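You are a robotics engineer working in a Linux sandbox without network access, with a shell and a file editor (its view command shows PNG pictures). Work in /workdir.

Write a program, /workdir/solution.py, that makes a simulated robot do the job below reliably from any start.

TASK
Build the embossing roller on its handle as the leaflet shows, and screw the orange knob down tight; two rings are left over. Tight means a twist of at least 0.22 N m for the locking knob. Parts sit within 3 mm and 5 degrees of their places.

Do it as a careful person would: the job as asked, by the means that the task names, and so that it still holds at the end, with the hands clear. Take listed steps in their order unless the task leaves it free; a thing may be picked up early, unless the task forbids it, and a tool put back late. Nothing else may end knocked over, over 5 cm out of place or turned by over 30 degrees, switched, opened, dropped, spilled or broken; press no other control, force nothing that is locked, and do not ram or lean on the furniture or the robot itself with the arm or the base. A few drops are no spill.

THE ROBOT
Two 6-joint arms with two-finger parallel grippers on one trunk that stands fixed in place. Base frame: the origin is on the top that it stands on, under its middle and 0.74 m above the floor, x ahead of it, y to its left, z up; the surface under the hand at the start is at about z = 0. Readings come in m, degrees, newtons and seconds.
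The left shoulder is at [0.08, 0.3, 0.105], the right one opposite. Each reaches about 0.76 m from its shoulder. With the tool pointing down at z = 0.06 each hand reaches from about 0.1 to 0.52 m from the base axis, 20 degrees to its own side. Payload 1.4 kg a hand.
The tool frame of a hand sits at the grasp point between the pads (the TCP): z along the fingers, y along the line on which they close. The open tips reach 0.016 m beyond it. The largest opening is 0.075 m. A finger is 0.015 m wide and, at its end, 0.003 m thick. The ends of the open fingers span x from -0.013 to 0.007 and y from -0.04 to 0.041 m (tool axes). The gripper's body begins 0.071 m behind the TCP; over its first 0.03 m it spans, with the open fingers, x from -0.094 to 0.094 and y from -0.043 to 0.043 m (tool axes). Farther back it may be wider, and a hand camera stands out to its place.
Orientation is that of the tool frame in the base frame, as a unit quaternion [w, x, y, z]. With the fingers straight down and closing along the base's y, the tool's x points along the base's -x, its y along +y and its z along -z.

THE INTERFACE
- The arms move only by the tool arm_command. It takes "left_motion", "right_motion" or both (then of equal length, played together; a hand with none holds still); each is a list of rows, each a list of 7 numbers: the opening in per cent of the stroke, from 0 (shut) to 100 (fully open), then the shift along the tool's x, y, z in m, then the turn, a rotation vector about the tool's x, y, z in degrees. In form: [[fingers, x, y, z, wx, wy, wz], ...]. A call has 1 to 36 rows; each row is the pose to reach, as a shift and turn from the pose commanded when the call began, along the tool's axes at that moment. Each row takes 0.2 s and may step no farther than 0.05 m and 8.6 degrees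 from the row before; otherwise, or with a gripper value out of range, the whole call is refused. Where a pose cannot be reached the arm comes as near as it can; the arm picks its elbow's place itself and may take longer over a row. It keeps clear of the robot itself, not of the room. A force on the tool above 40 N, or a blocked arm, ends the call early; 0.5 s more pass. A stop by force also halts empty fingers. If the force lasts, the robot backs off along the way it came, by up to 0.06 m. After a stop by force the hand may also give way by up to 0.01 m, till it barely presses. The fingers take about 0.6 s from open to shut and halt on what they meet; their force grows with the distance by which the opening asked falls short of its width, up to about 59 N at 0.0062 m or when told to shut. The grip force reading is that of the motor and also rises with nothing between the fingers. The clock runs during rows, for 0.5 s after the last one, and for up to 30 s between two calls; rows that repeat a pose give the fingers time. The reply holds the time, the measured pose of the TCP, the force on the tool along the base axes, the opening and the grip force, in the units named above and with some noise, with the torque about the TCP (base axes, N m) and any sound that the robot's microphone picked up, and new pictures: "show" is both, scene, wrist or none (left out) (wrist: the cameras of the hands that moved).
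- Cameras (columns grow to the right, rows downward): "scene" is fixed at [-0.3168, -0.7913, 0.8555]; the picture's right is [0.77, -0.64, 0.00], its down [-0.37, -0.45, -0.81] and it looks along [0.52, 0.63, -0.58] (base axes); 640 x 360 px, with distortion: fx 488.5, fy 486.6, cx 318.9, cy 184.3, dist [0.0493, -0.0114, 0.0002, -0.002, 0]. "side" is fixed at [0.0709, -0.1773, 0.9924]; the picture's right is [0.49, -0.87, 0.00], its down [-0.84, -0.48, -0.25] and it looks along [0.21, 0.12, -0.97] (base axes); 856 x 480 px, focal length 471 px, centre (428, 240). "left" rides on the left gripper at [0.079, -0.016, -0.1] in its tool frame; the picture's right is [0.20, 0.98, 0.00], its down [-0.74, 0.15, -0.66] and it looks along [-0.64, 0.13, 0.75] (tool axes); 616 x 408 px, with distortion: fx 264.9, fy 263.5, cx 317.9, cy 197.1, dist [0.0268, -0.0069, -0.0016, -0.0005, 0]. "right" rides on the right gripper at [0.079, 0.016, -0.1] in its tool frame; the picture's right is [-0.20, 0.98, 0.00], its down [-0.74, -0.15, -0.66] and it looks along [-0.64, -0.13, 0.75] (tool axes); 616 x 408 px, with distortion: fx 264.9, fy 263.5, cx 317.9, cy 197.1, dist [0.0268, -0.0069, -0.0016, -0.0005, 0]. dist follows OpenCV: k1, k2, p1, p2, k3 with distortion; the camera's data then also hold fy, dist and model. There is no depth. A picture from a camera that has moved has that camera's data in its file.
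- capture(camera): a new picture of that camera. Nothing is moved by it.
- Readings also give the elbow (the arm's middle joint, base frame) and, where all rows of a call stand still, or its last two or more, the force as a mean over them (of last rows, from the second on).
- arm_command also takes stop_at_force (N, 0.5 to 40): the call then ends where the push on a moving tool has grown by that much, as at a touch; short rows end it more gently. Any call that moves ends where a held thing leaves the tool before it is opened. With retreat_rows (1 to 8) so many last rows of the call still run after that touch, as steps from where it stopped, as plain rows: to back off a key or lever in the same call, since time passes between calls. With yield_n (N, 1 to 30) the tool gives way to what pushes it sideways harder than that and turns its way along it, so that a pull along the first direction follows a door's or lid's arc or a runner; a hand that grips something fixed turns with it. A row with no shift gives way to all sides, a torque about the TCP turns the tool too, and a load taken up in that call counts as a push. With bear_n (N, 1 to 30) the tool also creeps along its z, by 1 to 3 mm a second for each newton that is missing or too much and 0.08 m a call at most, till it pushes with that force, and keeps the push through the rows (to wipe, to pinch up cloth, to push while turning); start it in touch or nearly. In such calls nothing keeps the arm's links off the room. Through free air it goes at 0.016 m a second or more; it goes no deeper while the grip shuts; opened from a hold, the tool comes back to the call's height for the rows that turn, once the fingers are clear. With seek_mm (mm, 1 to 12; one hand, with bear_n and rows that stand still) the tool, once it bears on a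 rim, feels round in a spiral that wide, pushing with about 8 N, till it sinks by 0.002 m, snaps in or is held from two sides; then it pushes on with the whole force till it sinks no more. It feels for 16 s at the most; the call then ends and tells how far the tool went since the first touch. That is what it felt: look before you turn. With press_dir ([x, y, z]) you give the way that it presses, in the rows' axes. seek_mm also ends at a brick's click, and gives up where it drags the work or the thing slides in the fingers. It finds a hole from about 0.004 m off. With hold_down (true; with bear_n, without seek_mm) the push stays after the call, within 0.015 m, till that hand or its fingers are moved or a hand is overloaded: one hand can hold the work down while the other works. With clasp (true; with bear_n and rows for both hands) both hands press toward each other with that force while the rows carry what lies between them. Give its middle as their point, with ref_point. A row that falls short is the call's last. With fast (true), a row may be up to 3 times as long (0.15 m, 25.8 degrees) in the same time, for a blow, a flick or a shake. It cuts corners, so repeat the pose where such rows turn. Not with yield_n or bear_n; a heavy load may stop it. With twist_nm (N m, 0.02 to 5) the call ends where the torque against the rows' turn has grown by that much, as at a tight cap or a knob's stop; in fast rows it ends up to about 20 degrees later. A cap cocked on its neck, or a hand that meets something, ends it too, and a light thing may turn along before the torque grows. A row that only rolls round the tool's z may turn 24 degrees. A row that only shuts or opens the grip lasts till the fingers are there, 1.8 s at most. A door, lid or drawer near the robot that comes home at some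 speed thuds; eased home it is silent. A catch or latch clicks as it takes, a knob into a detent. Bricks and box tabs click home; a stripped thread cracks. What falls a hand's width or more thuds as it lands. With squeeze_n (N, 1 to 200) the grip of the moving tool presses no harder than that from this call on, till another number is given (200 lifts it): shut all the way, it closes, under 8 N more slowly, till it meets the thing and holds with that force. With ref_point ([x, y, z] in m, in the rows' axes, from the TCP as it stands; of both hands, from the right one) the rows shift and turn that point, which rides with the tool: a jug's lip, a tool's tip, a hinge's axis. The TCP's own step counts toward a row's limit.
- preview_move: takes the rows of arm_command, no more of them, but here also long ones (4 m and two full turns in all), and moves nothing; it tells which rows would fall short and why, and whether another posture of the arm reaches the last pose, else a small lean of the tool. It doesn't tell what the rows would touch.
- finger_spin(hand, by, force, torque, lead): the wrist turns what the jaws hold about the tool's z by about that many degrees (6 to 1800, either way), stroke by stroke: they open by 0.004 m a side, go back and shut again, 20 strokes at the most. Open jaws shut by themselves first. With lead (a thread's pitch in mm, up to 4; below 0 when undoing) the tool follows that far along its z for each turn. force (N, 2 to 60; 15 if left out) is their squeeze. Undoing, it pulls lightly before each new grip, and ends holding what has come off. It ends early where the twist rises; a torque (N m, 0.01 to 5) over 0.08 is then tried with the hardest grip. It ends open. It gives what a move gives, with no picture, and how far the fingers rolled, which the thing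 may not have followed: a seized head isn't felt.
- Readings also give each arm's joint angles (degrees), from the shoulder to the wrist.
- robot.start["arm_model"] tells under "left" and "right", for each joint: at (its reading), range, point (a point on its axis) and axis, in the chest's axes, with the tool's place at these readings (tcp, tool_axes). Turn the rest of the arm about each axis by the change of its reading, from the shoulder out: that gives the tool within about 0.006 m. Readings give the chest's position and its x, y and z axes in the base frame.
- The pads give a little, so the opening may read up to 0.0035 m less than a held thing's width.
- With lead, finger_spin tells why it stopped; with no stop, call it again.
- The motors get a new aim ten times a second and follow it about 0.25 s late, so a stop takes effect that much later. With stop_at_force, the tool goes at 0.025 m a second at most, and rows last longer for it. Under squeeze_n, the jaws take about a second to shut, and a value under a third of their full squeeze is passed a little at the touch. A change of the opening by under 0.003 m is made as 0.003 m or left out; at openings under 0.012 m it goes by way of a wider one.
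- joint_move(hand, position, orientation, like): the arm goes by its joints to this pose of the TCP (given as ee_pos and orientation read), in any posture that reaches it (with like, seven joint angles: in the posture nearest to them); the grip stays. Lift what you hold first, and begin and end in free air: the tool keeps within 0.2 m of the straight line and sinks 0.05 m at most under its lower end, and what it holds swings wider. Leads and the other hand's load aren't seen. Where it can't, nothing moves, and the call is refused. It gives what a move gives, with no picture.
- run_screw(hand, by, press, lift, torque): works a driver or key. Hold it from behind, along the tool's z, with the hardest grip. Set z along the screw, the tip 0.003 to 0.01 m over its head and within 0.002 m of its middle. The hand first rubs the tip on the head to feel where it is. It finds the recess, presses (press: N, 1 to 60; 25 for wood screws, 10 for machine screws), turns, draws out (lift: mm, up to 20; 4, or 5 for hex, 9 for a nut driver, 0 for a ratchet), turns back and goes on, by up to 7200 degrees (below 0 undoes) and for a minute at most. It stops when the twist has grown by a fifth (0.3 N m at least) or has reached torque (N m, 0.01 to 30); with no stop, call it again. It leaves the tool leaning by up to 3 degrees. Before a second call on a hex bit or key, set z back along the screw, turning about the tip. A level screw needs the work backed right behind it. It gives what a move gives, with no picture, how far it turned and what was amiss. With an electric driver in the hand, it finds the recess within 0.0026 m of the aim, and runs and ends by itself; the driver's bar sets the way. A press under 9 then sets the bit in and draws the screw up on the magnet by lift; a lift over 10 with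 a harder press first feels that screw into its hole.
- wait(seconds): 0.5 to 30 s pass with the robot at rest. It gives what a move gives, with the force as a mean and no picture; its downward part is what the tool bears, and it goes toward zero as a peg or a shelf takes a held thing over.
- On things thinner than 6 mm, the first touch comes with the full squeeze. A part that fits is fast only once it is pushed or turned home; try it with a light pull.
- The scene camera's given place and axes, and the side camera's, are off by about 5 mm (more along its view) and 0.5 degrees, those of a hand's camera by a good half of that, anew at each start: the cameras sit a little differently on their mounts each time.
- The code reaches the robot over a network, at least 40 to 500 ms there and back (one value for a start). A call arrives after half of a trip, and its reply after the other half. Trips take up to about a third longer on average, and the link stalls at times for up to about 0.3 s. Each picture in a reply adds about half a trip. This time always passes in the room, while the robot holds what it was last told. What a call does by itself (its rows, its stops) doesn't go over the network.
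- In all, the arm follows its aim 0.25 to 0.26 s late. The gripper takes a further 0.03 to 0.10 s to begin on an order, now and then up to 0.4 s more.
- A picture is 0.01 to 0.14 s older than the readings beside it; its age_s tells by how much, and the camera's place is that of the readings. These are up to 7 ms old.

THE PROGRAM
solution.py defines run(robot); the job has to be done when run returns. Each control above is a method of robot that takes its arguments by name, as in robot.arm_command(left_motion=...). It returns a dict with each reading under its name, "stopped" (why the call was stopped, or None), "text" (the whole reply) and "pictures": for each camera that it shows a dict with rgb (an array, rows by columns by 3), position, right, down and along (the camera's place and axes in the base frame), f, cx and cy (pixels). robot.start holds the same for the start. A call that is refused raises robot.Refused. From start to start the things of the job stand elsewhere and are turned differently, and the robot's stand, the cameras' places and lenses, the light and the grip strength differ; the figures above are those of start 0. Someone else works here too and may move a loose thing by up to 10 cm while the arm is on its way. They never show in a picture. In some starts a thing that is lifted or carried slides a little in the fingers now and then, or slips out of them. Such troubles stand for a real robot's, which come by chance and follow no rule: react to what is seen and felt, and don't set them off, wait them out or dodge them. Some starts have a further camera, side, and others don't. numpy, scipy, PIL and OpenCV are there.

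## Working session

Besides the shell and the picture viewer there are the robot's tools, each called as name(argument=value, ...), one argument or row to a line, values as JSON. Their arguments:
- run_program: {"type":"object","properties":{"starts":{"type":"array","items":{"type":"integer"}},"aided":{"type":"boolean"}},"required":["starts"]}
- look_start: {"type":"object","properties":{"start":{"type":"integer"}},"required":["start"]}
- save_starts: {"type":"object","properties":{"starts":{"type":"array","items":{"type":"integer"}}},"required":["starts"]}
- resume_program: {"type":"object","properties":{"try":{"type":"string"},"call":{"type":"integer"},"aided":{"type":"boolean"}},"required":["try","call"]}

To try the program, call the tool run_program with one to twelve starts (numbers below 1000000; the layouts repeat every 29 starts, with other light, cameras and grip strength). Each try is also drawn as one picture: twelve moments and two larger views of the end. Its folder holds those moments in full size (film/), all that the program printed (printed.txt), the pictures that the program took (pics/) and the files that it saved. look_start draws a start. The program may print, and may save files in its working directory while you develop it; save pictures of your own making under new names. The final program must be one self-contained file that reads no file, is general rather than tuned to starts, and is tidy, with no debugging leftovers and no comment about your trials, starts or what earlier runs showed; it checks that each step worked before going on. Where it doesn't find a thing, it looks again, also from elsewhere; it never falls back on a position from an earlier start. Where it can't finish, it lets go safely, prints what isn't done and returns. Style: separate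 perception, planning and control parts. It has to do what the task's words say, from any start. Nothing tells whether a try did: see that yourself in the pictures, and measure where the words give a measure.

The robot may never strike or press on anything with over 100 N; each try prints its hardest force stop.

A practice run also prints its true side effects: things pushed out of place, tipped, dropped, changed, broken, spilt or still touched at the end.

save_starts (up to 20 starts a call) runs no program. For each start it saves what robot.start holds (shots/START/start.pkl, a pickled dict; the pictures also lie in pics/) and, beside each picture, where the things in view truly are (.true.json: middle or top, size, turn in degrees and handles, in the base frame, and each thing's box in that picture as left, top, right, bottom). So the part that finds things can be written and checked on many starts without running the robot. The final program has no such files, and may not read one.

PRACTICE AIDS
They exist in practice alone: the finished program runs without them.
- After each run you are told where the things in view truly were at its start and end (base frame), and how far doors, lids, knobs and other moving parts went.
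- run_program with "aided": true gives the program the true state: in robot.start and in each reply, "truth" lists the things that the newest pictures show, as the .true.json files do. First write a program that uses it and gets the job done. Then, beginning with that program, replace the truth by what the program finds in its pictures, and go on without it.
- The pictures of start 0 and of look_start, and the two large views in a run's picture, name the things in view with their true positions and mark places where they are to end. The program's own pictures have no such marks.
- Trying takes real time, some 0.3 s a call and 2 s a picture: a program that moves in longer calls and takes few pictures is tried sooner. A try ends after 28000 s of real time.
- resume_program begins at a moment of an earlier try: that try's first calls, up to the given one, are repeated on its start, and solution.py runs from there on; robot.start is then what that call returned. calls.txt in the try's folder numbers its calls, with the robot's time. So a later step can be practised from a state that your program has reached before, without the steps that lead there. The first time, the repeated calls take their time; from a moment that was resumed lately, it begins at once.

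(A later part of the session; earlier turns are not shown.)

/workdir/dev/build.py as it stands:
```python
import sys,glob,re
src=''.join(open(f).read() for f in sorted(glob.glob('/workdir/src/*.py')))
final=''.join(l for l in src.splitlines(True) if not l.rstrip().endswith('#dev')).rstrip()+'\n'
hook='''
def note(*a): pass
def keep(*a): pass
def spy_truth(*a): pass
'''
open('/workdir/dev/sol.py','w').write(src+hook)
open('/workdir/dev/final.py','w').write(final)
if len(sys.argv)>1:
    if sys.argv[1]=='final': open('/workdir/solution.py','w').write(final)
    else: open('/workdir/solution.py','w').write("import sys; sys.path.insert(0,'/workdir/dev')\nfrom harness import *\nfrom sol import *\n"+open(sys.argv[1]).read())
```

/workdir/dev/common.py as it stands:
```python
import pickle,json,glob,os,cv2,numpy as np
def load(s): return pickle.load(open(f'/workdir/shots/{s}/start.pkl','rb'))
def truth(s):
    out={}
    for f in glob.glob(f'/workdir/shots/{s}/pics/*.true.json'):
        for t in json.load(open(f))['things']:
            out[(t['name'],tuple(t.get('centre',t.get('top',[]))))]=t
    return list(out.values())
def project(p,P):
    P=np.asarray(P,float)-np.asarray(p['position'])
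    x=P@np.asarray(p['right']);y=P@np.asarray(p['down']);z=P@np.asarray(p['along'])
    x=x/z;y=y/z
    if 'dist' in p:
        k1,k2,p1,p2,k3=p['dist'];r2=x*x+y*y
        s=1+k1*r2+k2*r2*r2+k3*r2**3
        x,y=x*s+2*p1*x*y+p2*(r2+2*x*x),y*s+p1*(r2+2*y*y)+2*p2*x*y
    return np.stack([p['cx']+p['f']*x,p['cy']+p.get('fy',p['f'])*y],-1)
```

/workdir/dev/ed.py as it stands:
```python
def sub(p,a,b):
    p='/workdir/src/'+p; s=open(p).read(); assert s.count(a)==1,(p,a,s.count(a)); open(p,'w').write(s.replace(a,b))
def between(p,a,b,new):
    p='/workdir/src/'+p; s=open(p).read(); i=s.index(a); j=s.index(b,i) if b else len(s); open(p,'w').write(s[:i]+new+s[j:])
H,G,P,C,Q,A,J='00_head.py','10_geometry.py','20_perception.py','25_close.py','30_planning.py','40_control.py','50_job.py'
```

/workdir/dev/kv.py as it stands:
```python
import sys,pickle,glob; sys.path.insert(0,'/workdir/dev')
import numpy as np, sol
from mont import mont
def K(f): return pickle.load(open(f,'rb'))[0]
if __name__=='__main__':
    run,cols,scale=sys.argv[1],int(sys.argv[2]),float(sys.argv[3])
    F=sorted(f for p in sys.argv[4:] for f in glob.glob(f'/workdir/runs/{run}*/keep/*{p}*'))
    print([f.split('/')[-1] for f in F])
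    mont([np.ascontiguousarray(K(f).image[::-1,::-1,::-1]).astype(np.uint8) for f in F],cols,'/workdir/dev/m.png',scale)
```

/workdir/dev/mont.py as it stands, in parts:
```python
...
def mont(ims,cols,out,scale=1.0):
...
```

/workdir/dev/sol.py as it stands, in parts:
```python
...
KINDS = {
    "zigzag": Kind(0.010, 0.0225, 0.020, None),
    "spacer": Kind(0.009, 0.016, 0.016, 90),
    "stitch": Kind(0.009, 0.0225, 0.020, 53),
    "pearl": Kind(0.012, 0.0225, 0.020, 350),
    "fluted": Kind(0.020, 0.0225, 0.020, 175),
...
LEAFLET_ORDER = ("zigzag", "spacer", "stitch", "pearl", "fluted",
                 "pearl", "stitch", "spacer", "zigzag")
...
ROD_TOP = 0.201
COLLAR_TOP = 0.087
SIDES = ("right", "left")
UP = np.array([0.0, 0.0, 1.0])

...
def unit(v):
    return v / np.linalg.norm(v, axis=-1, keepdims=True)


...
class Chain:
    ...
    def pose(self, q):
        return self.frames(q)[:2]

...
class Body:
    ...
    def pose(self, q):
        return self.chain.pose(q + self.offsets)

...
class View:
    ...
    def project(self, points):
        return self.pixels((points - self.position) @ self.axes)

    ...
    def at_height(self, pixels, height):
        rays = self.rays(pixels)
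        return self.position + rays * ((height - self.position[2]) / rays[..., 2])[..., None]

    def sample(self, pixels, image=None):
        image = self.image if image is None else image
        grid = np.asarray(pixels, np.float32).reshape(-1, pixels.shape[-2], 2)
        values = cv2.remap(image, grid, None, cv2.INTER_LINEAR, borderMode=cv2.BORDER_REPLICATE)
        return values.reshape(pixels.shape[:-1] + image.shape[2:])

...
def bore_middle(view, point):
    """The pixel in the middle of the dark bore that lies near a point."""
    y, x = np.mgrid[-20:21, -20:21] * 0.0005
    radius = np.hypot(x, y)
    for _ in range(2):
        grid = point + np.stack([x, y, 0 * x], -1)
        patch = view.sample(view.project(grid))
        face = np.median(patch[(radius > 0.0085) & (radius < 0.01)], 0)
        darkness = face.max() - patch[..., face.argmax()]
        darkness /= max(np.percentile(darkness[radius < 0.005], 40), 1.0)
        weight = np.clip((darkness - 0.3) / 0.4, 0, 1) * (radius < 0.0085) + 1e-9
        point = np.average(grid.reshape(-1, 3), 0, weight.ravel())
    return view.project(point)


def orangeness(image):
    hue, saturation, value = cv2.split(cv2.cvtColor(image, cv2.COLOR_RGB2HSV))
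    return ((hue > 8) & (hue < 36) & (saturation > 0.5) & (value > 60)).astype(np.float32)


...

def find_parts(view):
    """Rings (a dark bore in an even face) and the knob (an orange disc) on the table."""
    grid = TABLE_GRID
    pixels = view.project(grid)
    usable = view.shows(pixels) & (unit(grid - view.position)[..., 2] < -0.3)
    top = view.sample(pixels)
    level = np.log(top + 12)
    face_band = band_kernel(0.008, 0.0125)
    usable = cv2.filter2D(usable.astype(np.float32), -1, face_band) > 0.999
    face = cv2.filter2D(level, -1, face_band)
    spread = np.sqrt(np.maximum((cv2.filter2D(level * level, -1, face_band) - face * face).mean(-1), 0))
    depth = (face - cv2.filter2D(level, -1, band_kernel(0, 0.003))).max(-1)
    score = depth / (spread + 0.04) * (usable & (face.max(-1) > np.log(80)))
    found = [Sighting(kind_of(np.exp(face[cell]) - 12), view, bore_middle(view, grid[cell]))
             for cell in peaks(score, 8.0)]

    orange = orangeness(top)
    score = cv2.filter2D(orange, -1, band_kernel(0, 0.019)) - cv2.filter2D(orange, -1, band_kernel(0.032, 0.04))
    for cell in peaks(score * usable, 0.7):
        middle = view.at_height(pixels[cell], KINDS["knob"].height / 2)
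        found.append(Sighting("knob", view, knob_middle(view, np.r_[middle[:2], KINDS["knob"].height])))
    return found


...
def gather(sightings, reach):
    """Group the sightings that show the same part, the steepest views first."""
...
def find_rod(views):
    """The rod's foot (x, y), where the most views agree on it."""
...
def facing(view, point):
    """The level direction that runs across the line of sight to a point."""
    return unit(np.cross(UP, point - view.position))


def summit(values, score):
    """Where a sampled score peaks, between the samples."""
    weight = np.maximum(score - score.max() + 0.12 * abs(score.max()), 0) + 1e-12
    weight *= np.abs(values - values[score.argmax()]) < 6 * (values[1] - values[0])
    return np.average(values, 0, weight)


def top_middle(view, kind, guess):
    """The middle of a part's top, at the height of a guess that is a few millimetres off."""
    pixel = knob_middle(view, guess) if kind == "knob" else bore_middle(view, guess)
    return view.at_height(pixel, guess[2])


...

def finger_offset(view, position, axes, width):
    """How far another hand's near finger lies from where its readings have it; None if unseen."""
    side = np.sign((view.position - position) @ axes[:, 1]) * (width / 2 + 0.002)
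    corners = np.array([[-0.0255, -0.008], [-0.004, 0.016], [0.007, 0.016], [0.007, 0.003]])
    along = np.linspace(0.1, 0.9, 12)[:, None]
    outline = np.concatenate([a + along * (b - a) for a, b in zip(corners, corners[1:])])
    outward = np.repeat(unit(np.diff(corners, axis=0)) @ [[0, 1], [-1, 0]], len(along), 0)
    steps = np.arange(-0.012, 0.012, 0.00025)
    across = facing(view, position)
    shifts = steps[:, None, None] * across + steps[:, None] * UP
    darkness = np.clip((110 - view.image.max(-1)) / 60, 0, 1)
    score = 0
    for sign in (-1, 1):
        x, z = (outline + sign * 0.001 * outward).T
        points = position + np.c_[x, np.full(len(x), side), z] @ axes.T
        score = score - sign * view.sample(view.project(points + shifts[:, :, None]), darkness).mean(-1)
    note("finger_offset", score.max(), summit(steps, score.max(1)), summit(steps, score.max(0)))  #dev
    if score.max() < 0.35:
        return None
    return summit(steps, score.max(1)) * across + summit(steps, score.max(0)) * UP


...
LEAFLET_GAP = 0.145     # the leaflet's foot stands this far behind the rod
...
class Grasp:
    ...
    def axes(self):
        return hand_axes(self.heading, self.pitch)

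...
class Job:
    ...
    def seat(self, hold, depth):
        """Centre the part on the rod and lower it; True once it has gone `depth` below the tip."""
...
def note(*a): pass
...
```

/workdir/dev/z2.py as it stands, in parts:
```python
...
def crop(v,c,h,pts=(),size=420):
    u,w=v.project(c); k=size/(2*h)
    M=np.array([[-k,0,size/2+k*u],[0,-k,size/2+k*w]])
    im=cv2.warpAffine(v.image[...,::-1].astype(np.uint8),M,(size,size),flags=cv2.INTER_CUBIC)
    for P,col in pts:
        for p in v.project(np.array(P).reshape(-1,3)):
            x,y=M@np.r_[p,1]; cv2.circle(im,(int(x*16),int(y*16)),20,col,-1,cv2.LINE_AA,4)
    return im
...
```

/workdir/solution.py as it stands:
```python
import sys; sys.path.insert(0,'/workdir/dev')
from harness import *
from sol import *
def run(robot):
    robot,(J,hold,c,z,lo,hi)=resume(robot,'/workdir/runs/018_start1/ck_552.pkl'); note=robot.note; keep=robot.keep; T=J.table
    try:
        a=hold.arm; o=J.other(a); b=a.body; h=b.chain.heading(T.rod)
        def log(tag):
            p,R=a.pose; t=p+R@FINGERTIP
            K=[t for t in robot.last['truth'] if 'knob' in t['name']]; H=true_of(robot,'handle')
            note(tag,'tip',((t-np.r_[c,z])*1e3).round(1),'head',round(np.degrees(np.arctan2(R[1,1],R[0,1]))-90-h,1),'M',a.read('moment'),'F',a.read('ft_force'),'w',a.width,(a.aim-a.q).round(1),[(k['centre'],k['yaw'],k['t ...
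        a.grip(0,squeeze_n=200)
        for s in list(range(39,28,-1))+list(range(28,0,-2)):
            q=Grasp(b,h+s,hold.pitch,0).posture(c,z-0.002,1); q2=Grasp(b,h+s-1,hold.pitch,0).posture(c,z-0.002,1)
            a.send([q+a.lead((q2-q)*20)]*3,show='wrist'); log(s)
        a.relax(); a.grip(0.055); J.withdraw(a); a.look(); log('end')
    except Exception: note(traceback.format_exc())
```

View /workdir/dev/m.png

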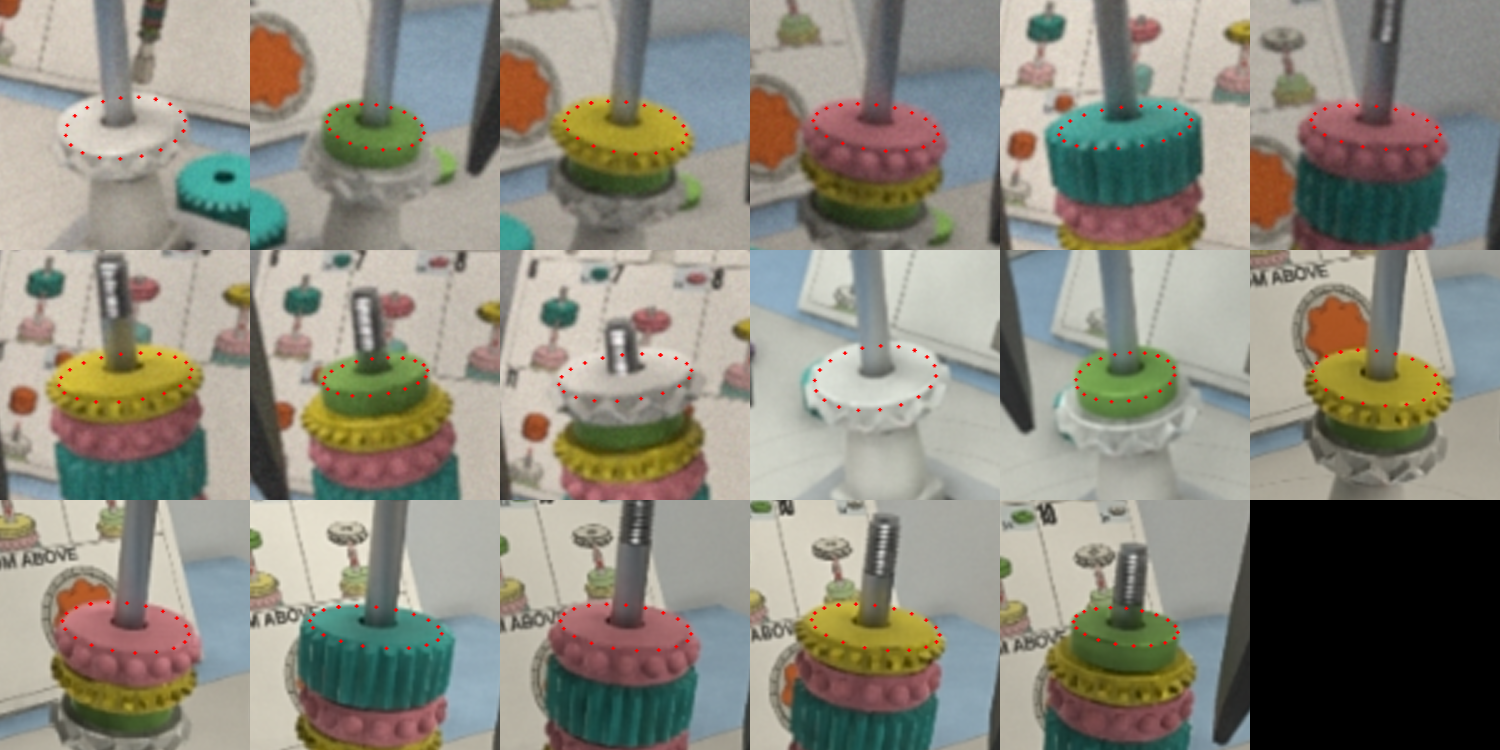

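```bash
cd /workdir && for d in runs/014*; do echo $d; grep -E "pick|touch z|seen|width.*top" $d/dev.txt | python3 -c "
import sys,re
line=''
for l in sys.stdin:
    l=re.sub(r'^\[\d+ t\d+\] ','',l.strip()); n=[float(x) for x in re.findall(r'-?\d+\.?\d*(?:e-?\d+)?',l)]
    if l.startswith('pick'): print(line); line='  '+l.split()[1][:4]+' '+('L' if 'left' in l else 'R')+' (%.2f %.2f) s%d p%d c%.1f'%tuple(n)
    elif l.startswith('touch'): line+=' | z%.1f m(%.1f %.1f)'%tuple(n)
print(line)"; done; cat dev/t6.py
```

```text
runs/014_start1

  zigz R (0.27 -0.10) s0 p28 c0.1 | z-0.2 m(-0.5 -0.3)
  spac L (0.34 0.18) s0 p28 c0.0 | z1.1 m(-0.8 0.5)
  stit L (0.29 0.04) s10 p28 c0.0 | z1.9 m(-3.1 0.2) | z2.0 m(0.2 1.1)
  pear L (0.40 0.29) s0 p28 c0.0 | z-0.1 m(0.0 0.3)
  flut L (0.43 0.08) s40 p28 c0.6 | z0.3 m(-0.8 1.3)
  pear R (0.20 0.01) s0 p28 c0.0 | z1.3 m(-3.2 0.4) | z1.4 m(0.2 0.3)
  stit R (0.32 -0.19) s0 p28 c0.1 | z-1.2 m(1.2 -0.2)
  spac R (0.47 -0.04) s0 p28 c0.4 | z-1.0 m(0.9 0.0)
  zigz R (0.18 0.15) s0 p28 c0.3 | z2.8 m(-2.7 -0.3) | z2.9 m(-1.3 1.2)
  knob R (0.35 -0.34) s10 p28 c2.0 | z-1.9 m(1.3 0.6)
runs/014_start12

  knob L (0.28 -0.11) s30 p28 c2.5 | z3.2 m(-7.9 -0.5) | z4.0 m(-2.8 -4.0) | z3.3 m(0.1 2.5)
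  zigz R (0.29 -0.18) s30 p28 c0.5 | z2.6 m(-5.2 0.0) | z2.7 m(0.0 -1.5)
  spac R (0.47 -0.22) s0 p28 c0.1 | z1.3 m(-3.5 -0.0) | z1.4 m(0.6 -0.1)
  stit R (0.36 -0.32) s0 p28 c0.1 | z1.6 m(-2.8 1.0) | z1.4 m(0.4 -0.3)
  pear R (0.26 -0.29) s-30 p28 c0.8 | z3.0 m(-5.0 1.2) | z3.1 m(0.4 2.2)
  flut R (0.48 -0.02) s-30 p28 c0.9 | z2.8 m(-4.7 -1.1) | z2.7 m(1.9 2.4)
  flut R (0.29 -0.22) s0 p28 c0.3 | z2.4 m(-3.9 -0.4) | z2.4 m(0.7 0.3)
  pear R (0.37 0.15) s0 p28 c0.9 | z4.1 m(-3.4 1.0) | z4.5 m(2.9 0.9) | z4.2 m(-5.1 -1.6) | z4.2 m(2.9 -1.5)
  pear R (0.37 0.15) s0 p28 c0.9 | z3.9 m(-3.9 1.2) | z4.5 m(2.4 1.5)
  stit R (0.33 -0.05) s-80 p33 c2.0 | z2.8 m(-6.0 -0.5) | z3.0 m(-2.7 0.7) | z2.8 m(0.6 0.7)
  spac R (0.38 0.04) s0 p28 c0.3 | z3.1 m(-4.8 0.6) | z3.0 m(1.9 0.7)
  zigz R (0.32 0.23) s0 p33 c1.8
runs/014_start2

  zigz R (0.32 -0.07) s0 p28 c0.0 | z3.2 m(-4.4 0.1) | z3.2 m(0.6 0.4)
  spac R (0.41 -0.06) s0 p28 c0.1 | z2.9 m(-4.6 0.3) | z3.5 m(4.2 0.3) | z2.8 m(-4.1 0.2) | z3.3 m(4.2 0.0)
  spac R (0.41 -0.06) s0 p28 c0.1 | z3.0 m(-4.3 0.2) | z2.8 m(4.6 0.3) | z2.9 m(-5.3 0.3) | z3.3 m(3.8 0.2)
  spac R (0.41 -0.06) s0 p28 c0.1 | z2.7 m(-4.2 0.2) | z2.6 m(-0.4 0.0)
  stit L (0.30 0.18) s0 p28 c0.1 | z1.3 m(-1.7 0.2)
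  pear L (0.31 0.32) s0 p28 c0.2 | z0.6 m(-1.4 0.1)
  flut L (0.41 0.15) s0 p28 c0.0 | z-0.3 m(-0.6 0.3)
  pear R (0.26 0.03) s-50 p38 c1.7 | z3.8 m(0.4 -1.0)
  pear L (0.30 0.19) s0 p28 c0.2 | z1.4 m(-2.5 0.1) | z1.3 m(-0.8 0.4)
  stit L (0.24 -0.22) s0 p28 c1.0 | z6.5 m(-9.1 -2.4) | z7.2 m(-4.8 -1.0) | z6.9 m(1.4 -0.7)
  spac R (0.18 0.13) s0 p28 c0.2 | z6.4 m(-3.2 4.6) | z7.1 m(-0.6 3.5)
  spac L (0.30 0.19) s0 p28 c0.2 | z1.1 m(-2.5 1.2)
  zigz R (0.14 0.24) s60 p38 c2.5
runs/014_start8

  zigz R (0.36 -0.16) s0 p28 c0.0 | z3.1 m(-2.6 -0.6) | z3.3 m(-0.4 0.8)
  zigz R (0.18 0.12) s0 p28 c0.2 | z7.7 m(-0.6 1.1)
  zigz R (0.35 -0.16) s0 p28 c0.0
  zigz R (0.37 -0.16) s0 p28 c0.0 | z12.2 m(-10.6 2.5) | z12.2 m(-0.5 -0.3)
  spac L (0.26 0.13) s0 p30 c0.2 | z3.1 m(-4.2 -1.5) | z3.2 m(-0.3 0.3)
  stit L (0.24 0.03) s0 p30 c0.0 | z3.9 m(-1.5 -0.2)
  pear L (0.35 0.22) s0 p30 c0.1 | z1.6 m(3.0 0.3) | z1.6 m(-1.1 -0.3)
  flut R (0.47 -0.01) s10 p28 c2.3 | z5.3 m(-3.5 1.0) | z4.9 m(-1.3 -1.0)
  pear L (0.19 -0.10) s0 p30 c0.1 | z5.4 m(-2.7 4.0) | z5.4 m(-3.0 2.9) | z5.4 m(-1.2 0.7)
  stit R (0.24 -0.19) s-30 p28 c0.7 | z3.4 m(-1.3 0.3)
  spac R (0.48 -0.14) s0 p28 c0.2 | z3.9 m(-4.6 1.0) | z3.8 m(2.7 0.9) | z3.6 m(-0.1 0.2)
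  zigz R (0.37 -0.13) s0 p28 c0.0 | z3.4 m(-5.8 0.5) | z3.5 m(0.2 1.2)
  knob R (0.28 -0.31) s-30 p28 c2.6 | z3.3 m(-5.0 3.0) | z3.7 m(-0.5 0.6)
import sys,time,pickle; sys.path.insert(0,'/workdir/dev')
from common import *
import sol; from sol import *
np.set_printoptions(linewidth=220,suppress=True,precision=3)
for s in range(29):
    st=load(s); B=[Body(st,sd) for sd in SIDES]; T=Table(B)
    T.rod=np.array((.335,.04) if s in (2,6,7,17,23,27) else (.385,-.11) if s in (12,19) else (.335,-.06) if s in (9,28) else (.385,-.01))
    T.parts=[Part('knob' if 'knob' in t['name'] else t['name'].split()[0],np.array(t['centre'][:2])) for t in truth(s) if 'ring' in t['name'] or 'knob' in t['name']]
    out=[];t0=time.time()
    for p in T.parts:
        if p.kind=='rope': continue
        g=T.grasp_for_rod(p)
        if g is None: out.append(f'NONE {p.kind}{p.place}'); continue
        q=g.body.solve(g.position(p.place),g.axes)
        if g.cost>1.6: out.append(f"{p.kind}{p.place} {g.body.side[0]} sw{g.heading-g.body.chain.heading(p.place):.0f} p{g.pitch} gap{T.clearance(g.body,q,opening_for(p.kind),p)[0]*1e3:.0f};")
    print(s,[T.rod_pitch(b) for b in B],*out,f'{time.time()-t0:.1f}s')
```

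```bash
cd /workdir/dev && python3 - <<'E'
from ed import *
sub(H,'''COLLAR_TOP = 0.087
''','''COLLAR_TOP = 0.087
KNOB_PROFILE = ((0.016, 0.0), (0.0176, 0.002), (0.0176, 0.0195), (0.013, 0.0235))    # radius, height
''')
sub(P,'''    """The pixel in the middle of the dark bore that lies near a point."""''','''    """The pixel in the middle of the dark bore that lies near a point; None if there is none."""''')
sub(P,'''        darkness /= max(np.percentile(darkness[radius < 0.005], 40), 1.0)
        weight = np.clip((darkness - 0.3) / 0.4, 0, 1) * (radius < 0.0085) + 1e-9
        point = np.average(grid.reshape(-1, 3), 0, weight.ravel())
    return view.project(point)
''','''        depth = max(np.percentile(darkness[radius < 0.005], 40), 1.0)
        weight = np.clip((darkness / depth - 0.3) / 0.4, 0, 1) * (radius < 0.0085) + 1e-9
        point = np.average(grid.reshape(-1, 3), 0, weight.ravel())
    return view.project(point) if depth > 0.12 * face.max() else None
''')
between(P,'def orangeness','def find_parts','''def coloured(image, kind):
    """Where a picture has the colour of a kind of part, as ones and zeros."""
    hue, saturation, value = cv2.split(cv2.cvtColor(image, cv2.COLOR_RGB2HSV))
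    if KINDS[kind].hue is None:
        return ((saturation < 0.2) & (value > 60)).astype(np.float32)
    spread, least = (14, 0.5) if kind == "knob" else (19, 0.22)
    near = np.abs((hue - KINDS[kind].hue + 180) % 360 - 180) < spread
    return (near & (saturation > least) & (value > 45)).astype(np.float32)


def circle(radius, height=0.0, count=32):
    angle = np.linspace(0, 2 * np.pi, count, endpoint=False)
    return np.c_[radius * np.cos(angle), radius * np.sin(angle), np.full(count, height)]


def knob_middle(view, point):
    """The pixel in the middle of the knob's top, from its outline round a point; None if unseen."""
    surface = np.concatenate([circle(radius, height - KINDS["knob"].height) for radius, height in KNOB_PROFILE])
    orange = coloured(view.image, "knob") > 0
    hidden = (view.image.max(-1) < 70) & ~orange
    for margin in (25, 15, 9, 5, 5):
        outline = view.project(point + surface).astype(np.float32)
        shape = np.zeros(orange.shape, np.uint8)
        cv2.fillConvexPoly(shape, np.int32(16 * cv2.convexHull(outline)), 255, cv2.LINE_8, 4)
        seen = np.argwhere(orange & (cv2.dilate(shape, np.ones((margin, margin))) > 0))
        expected = np.argwhere((shape > 0) & ~hidden)
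        if min(len(seen), len(expected)) < 50:
            return None
        point = view.at_height(view.project(point) + (seen.mean(0) - expected.mean(0))[::-1], point[2])
    return view.project(point)


''')
sub(P,'orange = orangeness(top)','orange = coloured(top, "knob")')
sub(P,'''KINDS["knob"].height])))
    return found
''','''KINDS["knob"].height])))
    return [sighting for sighting in found if sighting.pixel is not None]
''')
sub(C,'''    """The middle of a part's top, at the height of a guess that is a few millimetres off."""
    pixel = knob_middle(view, guess) if kind == "knob" else bore_middle(view, guess)
    return view.at_height(pixel, guess[2])
''','''    """The middle of a part's top, at the height of a guess near it; None if it isn't there."""
    pixel = knob_middle(view, guess) if kind == "knob" else bore_middle(view, guess)
    return None if pixel is None else view.at_height(pixel, guess[2])
''')
between(C,'def finger_offset',None,'''def fit_outline(view, mask, outline, outward):
    """The shift, across the line of sight and upward, that lays an outline on a mask's edge; None if none does."""
    steps = np.arange(-0.014, 0.014, 0.00025)
    across = facing(view, outline.mean(0))
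    shifts = (steps[:, None, None] * across + steps[:, None] * UP)[:, :, None]
    score = np.mean([view.sample(view.project(outline - depth * outward + shifts), mask).mean(-1) * np.sign(depth)
                     for depth in (-0.0015, -0.0005, 0.0005, 0.0015)], 0) * 2
    note("fit_outline", score.max(), summit(steps, score.max(1)), summit(steps, score.max(0)))  #dev
    if score.max() < 0.3:
        return None
    return summit(steps, score.max(1)) * across + summit(steps, score.max(0)) * UP


def finger_offset(view, position, axes, width):
    """How far another hand's near finger lies from where its readings have it; None if unseen."""
    side = np.sign((view.position - position) @ axes[:, 1]) * (width / 2 + 0.002)
    corners = np.array([[-0.0255, side, -0.008], [-0.004, side, 0.016], [0.007, side, 0.016], [0.007, side, 0.003]])
    along = np.linspace(0.1, 0.9, 12)[:, None]
    outline = np.concatenate([a + along * (b - a) for a, b in zip(corners, corners[1:])])
    outward = np.repeat(np.cross(unit(np.diff(corners, axis=0)), [0, 1, 0]), len(along), 0)
    darkness = np.clip((110 - view.image.max(-1)) / 60, 0, 1)
    return fit_outline(view, darkness, position + outline @ axes.T, outward @ axes.T)


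def knob_offset(view, foot):
    """How far the knob's foot lies from a guess, in a view from the side; None if unseen."""
    across = facing(view, foot)
    sides, heights = np.repeat([-1, 1], 8)[:, None], np.tile(np.linspace(0.004, 0.011, 8), 2)[:, None]
    angles = sides * np.radians(np.tile(np.linspace(25, 60, 8), 2))[:, None]
    flanks = sides * KNOB_PROFILE[1][0] * across + heights * UP
    rim = KNOB_PROFILE[0][0] * (np.sin(angles) * across + np.cos(angles) * np.cross(UP, across))
    outward = np.r_[sides * across, np.tile(-UP, (len(rim), 1))]
    return fit_outline(view, coloured(view.image, "knob"), foot + np.r_[flanks, rim], outward)


def knob_gap(view, seat):
    """How far the knob's foot stands over the top of the finished stack, `seat`; None if unseen."""
    offset = knob_offset(view, seat + 0.007 * UP)
    if offset is None:
        return None
    lower, upper, top = LEAFLET_ORDER[-3:]
    across = facing(view, seat)
    angles = np.radians(np.linspace(-35, 35, 15))[:, None]
    seam = (seat + offset * [1, 1, 0] - (KINDS[top].height + KINDS[upper].height) * UP
            + KINDS[upper].radius * (np.sin(angles) * across + np.cos(angles) * np.cross(UP, across)))
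    steps = np.arange(-0.009, 0.009, 0.00025)
    contrast = coloured(view.image, upper) - coloured(view.image, lower)
    score = np.mean([view.sample(view.project(seam + (steps[:, None, None] + rise) * UP), contrast).mean(-1) * np.sign(rise)
                     for rise in (-0.002, -0.001, 0.001, 0.002)], 0)
    note("seam", score.max(), summit(steps, score))  #dev
    return 0.007 + offset[2] - summit(steps, score) if score.max() > 0.4 else None


def ring_on_rod(view, kind, seat):
    """Whether a ring lies on the rod with its foot at `seat`: its face then hides the rod there."""
    strip = seat + (KINDS[kind].height / 2 - 0.0025) * UP + np.linspace(-0.01, 0.01, 21)[:, None] * facing(view, seat)
    pixels = view.project(strip)
    brightness = view.sample(pixels).max(-1)
    note("ring_on_rod", kind, view.sample(pixels, coloured(view.image, kind)).mean(), np.percentile(brightness, 10) / np.percentile(brightness, 90))  #dev
    white_on_collar = KINDS[kind].hue is None and seat[2] < COLLAR_TOP + 0.001
    if white_on_collar and np.percentile(brightness, 10) < 0.85 * np.percentile(brightness, 90):
        return False
    return view.sample(pixels, coloured(view.image, kind)).mean() > 0.7


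''')
E
python3 build.py && cat > an3.py <<'E'
from kv import *
from sol import *
np.set_printoptions(linewidth=200,suppress=True,precision=1)
L=[]; sol.note=lambda *a:L.append(' '.join(f'{x:.4f}' if isinstance(x,(float,np.floating)) else str(x) for x in a))
def job(run): return pickle.load(open(sorted(glob.glob(f'/workdir/runs/{run}/ck_*'),key=lambda f:int(f.split('_')[-1][:-4]))[0],'rb'))
def rod(run):
    J=job(run); J=J[0] if isinstance(J,tuple) else J; return J.table.rod
for f in sorted(glob.glob('/workdir/runs/01[3578]*/keep/*_o[wb][ns].pkl')):
    v,T=pickle.load(open(f,'rb')); L.clear(); g=knob_gap(v,np.r_[rod(f.split('/')[3]),.187]); k=[t for t in T if 'knob' in t['name']][0]
    print(f[14:],g and round(g*1e3,1),'true',round((k['centre'][2]-.199)*1e3),L)
for run in ('014_start8','014_start2','014_start1','014_start12','012_start0'):
    z=COLLAR_TOP; a=[];b=[]; r=rod(run)
    F=sorted(glob.glob(f'/workdir/runs/{run}/keep/*after*'))
    for i,f in enumerate(F):
        v=K(f); kind=LEAFLET_ORDER[i]; L.clear(); a.append(str(ring_on_rod(v,kind,np.r_[r,z]))[0]+L[0].split(kind)[1][:5]+L[0][-7:-2]); z+=KINDS[kind].height
        if i<8: L.clear(); b.append(str(ring_on_rod(v,LEAFLET_ORDER[i+1],np.r_[r,z]))[0]+L[0].split()[2][:4])
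    L.clear(); x=K(sorted(glob.glob(f'/workdir/runs/{run}/keep/*own_zigzag*'))[0]); ring_on_rod(x[1],'zigzag',np.r_[r,COLLAR_TOP])
    print(run,a,b,L)
for f in sorted(glob.glob('/workdir/runs/01[2-5]*/keep/*own_knob*')):
    own,side,top,w,tip,st=K(f); p,R=own.body.pose(own.q); foot=p+R@top-.024*UP
    new=top_middle(own,'knob',p+R@top)-.024*UP; a=facing(side,tip); ah=np.sign(a@(tip-own.position))
    print(f[14:],'bias old',ah*(knob_offset(side,foot)-finger_offset(side,p,R,w))@a*1e3,'new',ah*(knob_offset(side,new)-finger_offset(side,p,R,w))@a*1e3)
E
python3 an3.py; python3 an1.py 014
```

```text
013_start0/keep/0541_own.pkl 17.3 true 14 ['fit_outline 0.4494 0.0014 0.0113', 'seam 0.9961 0.0009']
013_start0/keep/0542_obs.pkl 14.3 true 14 ['fit_outline 0.6602 -0.0027 0.0073', 'seam 0.9260 -0.0000']
013_start0/keep/0545_own.pkl None true 17 ['fit_outline 0.5211 0.0057 0.0134', 'seam 0.3870 -0.0010']
013_start0/keep/0547_own.pkl 18.1 true 14 ['fit_outline 0.4551 0.0023 0.0119', 'seam 0.9053 0.0008']
013_start0/keep/0549_own.pkl 20.4 true 18 ['fit_outline 0.5145 -0.0007 0.0132', 'seam 0.8723 -0.0002']
013_start0/keep/0552_own.pkl None true 5 ['fit_outline 0.3497 -0.0101 0.0070', 'seam 0.2445 -0.0004']
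015_start1/keep/0437_own.pkl 11.1 true 9 ['fit_outline 0.8283 0.0008 0.0055', 'seam 1.0000 0.0014']
015_start1/keep/0438_obs.pkl 11.0 true 9 ['fit_outline 0.6156 -0.0002 0.0050', 'seam 0.9903 0.0010']
017_start1/keep/0489_own.pkl 7.5 true 5 ['fit_outline 0.7900 0.0011 0.0010', 'seam 0.9898 0.0005']
018_start1/keep/0554_own.pkl 1.7 true 0 ['fit_outline 0.7561 0.0027 -0.0030', 'seam 1.0000 0.0024']
014_start8 ['T 1.00 0.97', 'T 1.00 0.88', 'T 1.00 0.96', 'T 1.00 0.87', 'T 1.00 0.91', 'T 1.00 0.80', 'T 1.00 0.91', 'T 1.00 0.85', 'T 1.00 0.88'] ['F0.00', 'F0.00', 'F0.00', 'F0.00', 'F0.00', 'F0.00', 'F0.00', 'F0.00'] ['ring_on_rod zigzag 1.0000 0.6852']
014_start2 ['T 1.00 0.96', 'T 1.00 0.83', 'T 1.00 0.95', 'T 1.00 0.90', 'T 1.00 0.78', 'T 1.00 0.89', 'T 1.00 0.76', 'T 1.00 0.83'] ['F0.00', 'F0.00', 'F0.00', 'F0.00', 'F0.00', 'F0.00', 'F0.00', 'F0.00'] ['ring_on_rod zigzag 1.0000 0.6802']
014_start1 ['T 1.00 0.97', 'T 1.00 0.82', 'T 1.00 0.87', 'T 1.00 0.85', 'T 1.00 0.74', 'T 1.00 0.89', 'T 1.00 0.97', 'T 1.00 0.80', 'T 1.00 0.93'] ['F0.00', 'F0.00', 'F0.00', 'F0.00', 'F0.00', 'F0.00', 'F0.11', 'F0.00'] ['ring_on_rod zigzag 1.0000 0.6719']
014_start12 ['T 1.00 0.95', 'T 1.00 0.88', 'T 1.00 0.95', 'T 1.00 0.89', 'T 1.00 0.86', 'T 1.00 0.93', 'T 1.00 0.93', 'T 1.00 0.89'] ['F0.00', 'F0.00', 'F0.00', 'F0.00', 'F0.00', 'F0.00', 'F0.00', 'F0.00'] ['ring_on_rod zigzag 1.0000 0.6300']
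012_start0 ['T 1.00 0.97', 'T 1.00 0.81', 'T 1.00 0.95', 'T 1.00 0.77', 'T 1.00 0.66', 'T 1.00 0.73', 'T 1.00 0.96', 'T 1.00 0.91', 'T 1.00 0.69'] ['F0.00', 'F0.00', 'F0.00', 'F0.00', 'F0.00', 'F0.00', 'F0.00', 'F0.00'] ['ring_on_rod zigzag 1.0000 0.7465']
012_start0/keep/0531_own_knob.pkl bias old 6.5464287350992985 new 5.635089447785999
013_start0/keep/0531_own_knob.pkl bias old 6.620118290281563 new 5.792828033487903
013_start0/keep/0534_own_knob.pkl bias old 6.37793230499175 new 4.604130243253174
014_start1/keep/0419_own_knob.pkl bias old 3.649605974934682 new 2.7034101989336174
014_start8/keep/0537_own_knob.pkl bias old 6.082477917080083 new 2.096446254335121
015_start1/keep/0419_own_knob.pkl bias old 4.0143585700927815 new 3.0071940937047845
015_start1/keep/0422_own_knob.pkl bias old 3.853453306642491 new 2.531960930520714
015_start1/keep/0425_own_knob.pkl bias old 3.7791016367403865 new 2.3617846580977035
015_start1/keep/0428_own_knob.pkl bias old 3.763352229558919 new 2.319886334705741
/014_start1 zigr[ 2.6 -0.5] spal[1.  0.5] stil[0.7 0.1] peal[0.5 0.5] flul[1.8 0.2] pear[ 1.8 -1.2] stir[ 2.8 -0.2] spar[2.6 0.5] zigr[ 1.9 -1.5] knor[3.6 1.7]
014_start12 zigr[ 1.8 -0.5] spar[0.7 0.3] stir[-0.1  0.5] pear[-0.3 -0.3] flur[-0.1 -0.1] pear[ 1.8 -0.6] stir[ 2.  -0.8] spar[ 2.1 -0.5]
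/014_start2 zigr[1.7 0.1] spar[1.2 0.3] stil[0.4 0.6] peal[0.4 0.5] flul[1.1 0.6] pear[-13.6   5.1] peal[0.2 0.9] stil[1.7 0.7] spal[-0.5  0.9]
/014_start8 zigr[ 0.7 -0.1] spal[1.5 0.7] stil[0.9 0.5] peal[0.2 0.6] flur[-0.8 -0. ] peal[1.  0.3] stir[0.8 0.2] spar[ 0.4 -0.3] zigr[ 1.1 -0.5] knor[5.5 0.4]
```

```bash
cd /workdir/dev && cat > z8.py <<'E'
from z2 import *
sol.note=lambda *a:None
def rod(run):
    J=pickle.load(open(sorted(glob.glob(f'/workdir/runs/{run}/ck_*'))[0],'rb')); J=J[0] if isinstance(J,tuple) else J; return J.table.rod
out=[]
for f in ['015_start1/keep/0437_own.pkl','015_start1/keep/0438_obs.pkl','013_start0/keep/0542_obs.pkl','018_start1/keep/0554_own.pkl']:
    v=K('/workdir/runs/'+f); seat=np.r_[rod(f.split('/')[0]),.187]; o=knob_offset(v,seat+.007*UP); c=seat+.007*UP+o
    h=np.linalg.norm(v.position-c); s=seat+o*[1,1,0]
    print(np.degrees(np.arcsin((v.position-c)[2]/h)),h)
    out.append(crop(v,seat,9/h,[(np.concatenate([c+circle(r,z) for r,z in KNOB_PROFILE]),(0,255,0)),(s+circle(.016,-.019),(255,0,0)),(s+circle(.02,0),(0,0,255))],700))
mont(out,2,'m.png')
E
python3 z8.py
```

```text
28.687773289697994 0.1378221120278444
9.046414383489642 0.269049809249561
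8.604568991433714 0.2618962480887877
31.208262195008157 0.1407289216435506
```

View /workdir/dev/m.png

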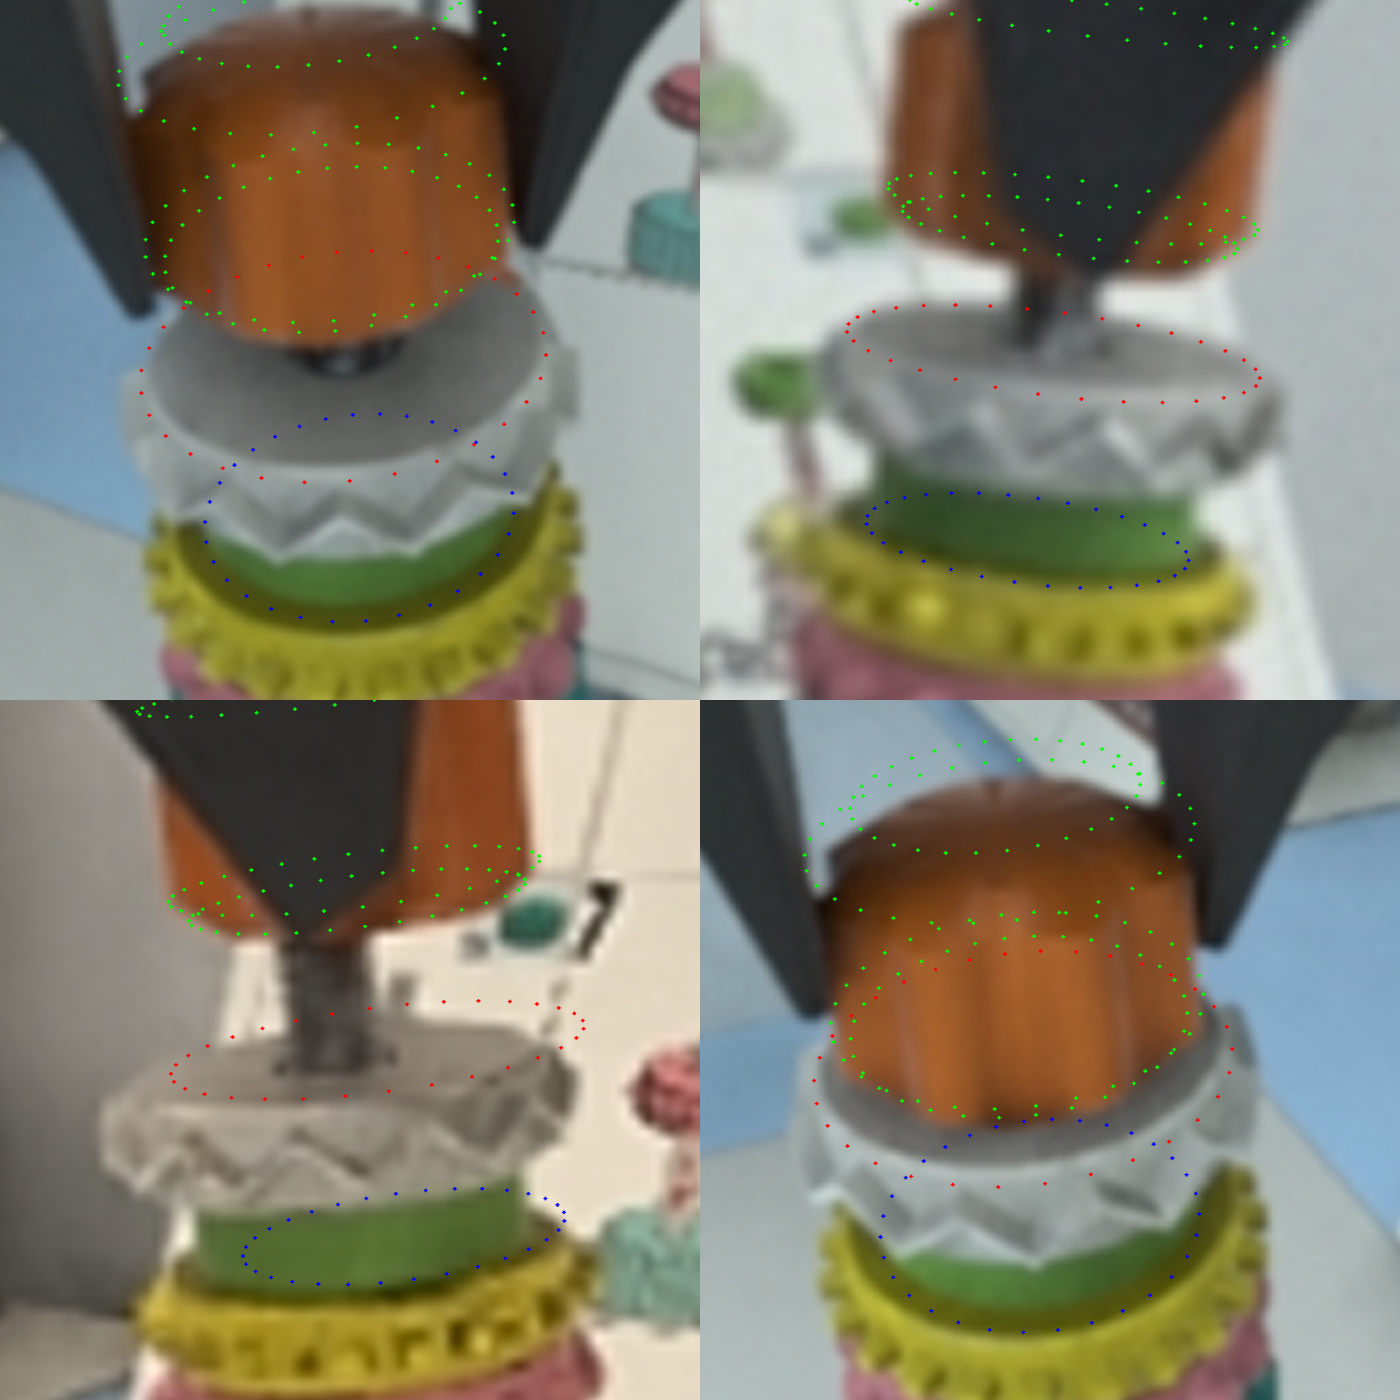

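```bash
cd /workdir/dev && python3 - <<'E'
from ed import *
sub(H,'((0.016, 0.0), (0.0176, 0.002), (0.0176, 0.0195), (0.013, 0.0235))','((0.016, 0.0), (0.0176, 0.002), (0.0176, 0.017), (0.013, 0.021), (0.003, 0.024))')
sub(P,'(14, 0.5) if kind','(14, 0.38) if kind')
E
python3 build.py && python3 an3.py | grep -v "'T 1" | cut -c1-150; cat > an4.py <<'E'
from kv import *
from sol import *
np.set_printoptions(linewidth=200,suppress=True,precision=1)
for f in sorted(glob.glob('/workdir/runs/01[24]*/keep/*survey*')):
    V,T=pickle.load(open(f,'rb')); rod=find_rod(V)
    G=gather([s for v in V for s in find_parts(v) if s.point[0]<rod[0]+LEAFLET_GAP],0.02)
    print(f[14:26],len(G),[(g[0].kind[:4],len(g)) for g in G],[np.array([s.point[:2]*1e3 for s in g]) [:3].ravel() for g in G if g[0].kind=='knob'])
E
python3 an4.py
```

```text
013_start0/keep/0541_own.pkl 17.2 true 14 ['fit_outline 0.4756 0.0012 0.0111', 'seam 0.9971 0.0009']
013_start0/keep/0542_obs.pkl 14.1 true 14 ['fit_outline 0.7486 -0.0027 0.0070', 'seam 0.9292 -0.0000']
013_start0/keep/0545_own.pkl None true 17 ['fit_outline 0.5435 0.0065 0.0126', 'seam 0.3195 -0.0012']
013_start0/keep/0547_own.pkl 17.9 true 14 ['fit_outline 0.4926 0.0024 0.0117', 'seam 0.8904 0.0008']
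013_start0/keep/0549_own.pkl 20.5 true 18 ['fit_outline 0.5527 -0.0010 0.0131', 'seam 0.8571 -0.0003']
013_start0/keep/0552_own.pkl None true 5 ['fit_outline 0.3466 -0.0125 0.0074', 'seam 0.1768 -0.0002']
015_start1/keep/0437_own.pkl 10.5 true 9 ['fit_outline 0.8551 0.0008 0.0050', 'seam 1.0000 0.0015']
015_start1/keep/0438_obs.pkl 10.5 true 9 ['fit_outline 0.7373 0.0004 0.0046', 'seam 0.9851 0.0010']
017_start1/keep/0489_own.pkl 7.0 true 5 ['fit_outline 0.8693 0.0012 0.0005', 'seam 0.9973 0.0005']
018_start1/keep/0554_own.pkl 1.1 true 0 ['fit_outline 0.8339 0.0027 -0.0035', 'seam 1.0000 0.0024']
012_start0/keep/0531_own_knob.pkl bias old 6.484241812577226 new 1.5233122582068892
013_start0/keep/0531_own_knob.pkl bias old 6.476159838806692 new 1.4228126983708544
013_start0/keep/0534_own_knob.pkl bias old 6.485265640122049 new 1.2322639178854429
014_start1/keep/0419_own_knob.pkl bias old 3.678352484737996 new -0.539977695451167
014_start8/keep/0537_own_knob.pkl bias old 6.128188772052407 new -1.0234076376423031
015_start1/keep/0419_own_knob.pkl bias old 3.660596101152455 new -0.5537707304811053
015_start1/keep/0422_own_knob.pkl bias old 3.7993887090368825 new -0.5871664783919202
015_start1/keep/0425_own_knob.pkl bias old 3.788572352700404 new -0.691100360151973
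015_start1/keep/0428_own_knob.pkl bias old 3.7235372968530247 new -0.7863326522081772
012_start0/k 14 [('pear', 4), ('stit', 8), ('zigz', 9), ('zigz', 10), ('stit', 10), ('spac', 9), ('pear', 7), ('knob', 5), ('rope', 5), ('rope', 6), ('knob', 2), ('spac', 11), ('flut', 12), ('knob', 2)] [array([303.3,   4.5, 302.5,   6.8, 302.8,   3.1]), array([303.7,   7.3, 300.9,   8. ]), array([375.3, 514.7, 368.7, 514.7])]
014_start1/k 14 [('zigz', 7), ('zigz', 12), ('spac', 10), ('stit', 11), ('pear', 9), ('knob', 3), ('stit', 7), ('pear', 5), ('rope', 7), ('rope', 6), ('knob', 4), ('flut', 8), ('spac', 12), ('knob', 3)] [array([ 355.1, -340.3,  353.9, -341.7,  355.4, -346.5]), array([ 353.9, -341.7,  355.3, -343.1,  354.7, -345.6]), array([ 355.4, -346.6,  359.1, -343.8,  352.9, -347.3])]
014_start12/ 19 [('pear', 6), ('stit', 8), ('zigz', 7), ('pear', 9), ('zigz', 10), ('stit', 10), ('knob', 5), ('rope', 7), ('spac', 5), ('spac', 13), ('knob', 8), ('rope', 14), ('knob', 1), ('flut', 13), ('knob', 1), ('knob', 2), ('knob', 2), ('knob', 4), ('knob', 3)] [array([ 280.3, -108.8,  282.2, -109.8,  283.8, -109.6]), array([ 283.8, -109.6,  281.2, -107.6,  283.7, -115.8]), array([ 281.2, -107.6]), array([ 256.8, -557.4]), array([333. , 416.2, 333.3, 416.3]), array([334.2, 416.1, 333.4, 416.3]), array([334.2, 416.1, 333.3, 416.4, 338.7, 414.3]), array([359.8, 414. , 361.5, 416.4, 366.5, 413.9])]
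014_start2/k 14 [('stit', 9), ('spac', 5), ('knob', 8), ('stit', 10), ('rope', 6), ('rope', 6), ('pear', 7), ('zigz', 8), ('pear', 6), ('flut', 6), ('spac', 11), ('knob', 2), ('knob', 2), ('zigz', 1)] [array([184.2,  47.2, 184.8,  51. , 185.2,  47.8]), array([180.8,  53.9, 183.9,  52.9]), array([180.8,  53.9, 183.9,  53. ])]
014_start8/k 12 [('stit', 9), ('pear', 7), ('zigz', 6), ('knob', 6), ('zigz', 9), ('stit', 10), ('pear', 8), ('spac', 10), ('rope', 5), ('rope', 6), ('spac', 8), ('flut', 13)] [array([ 283.2, -312.6,  282.7, -313.6,  282.6, -320.5])]
```

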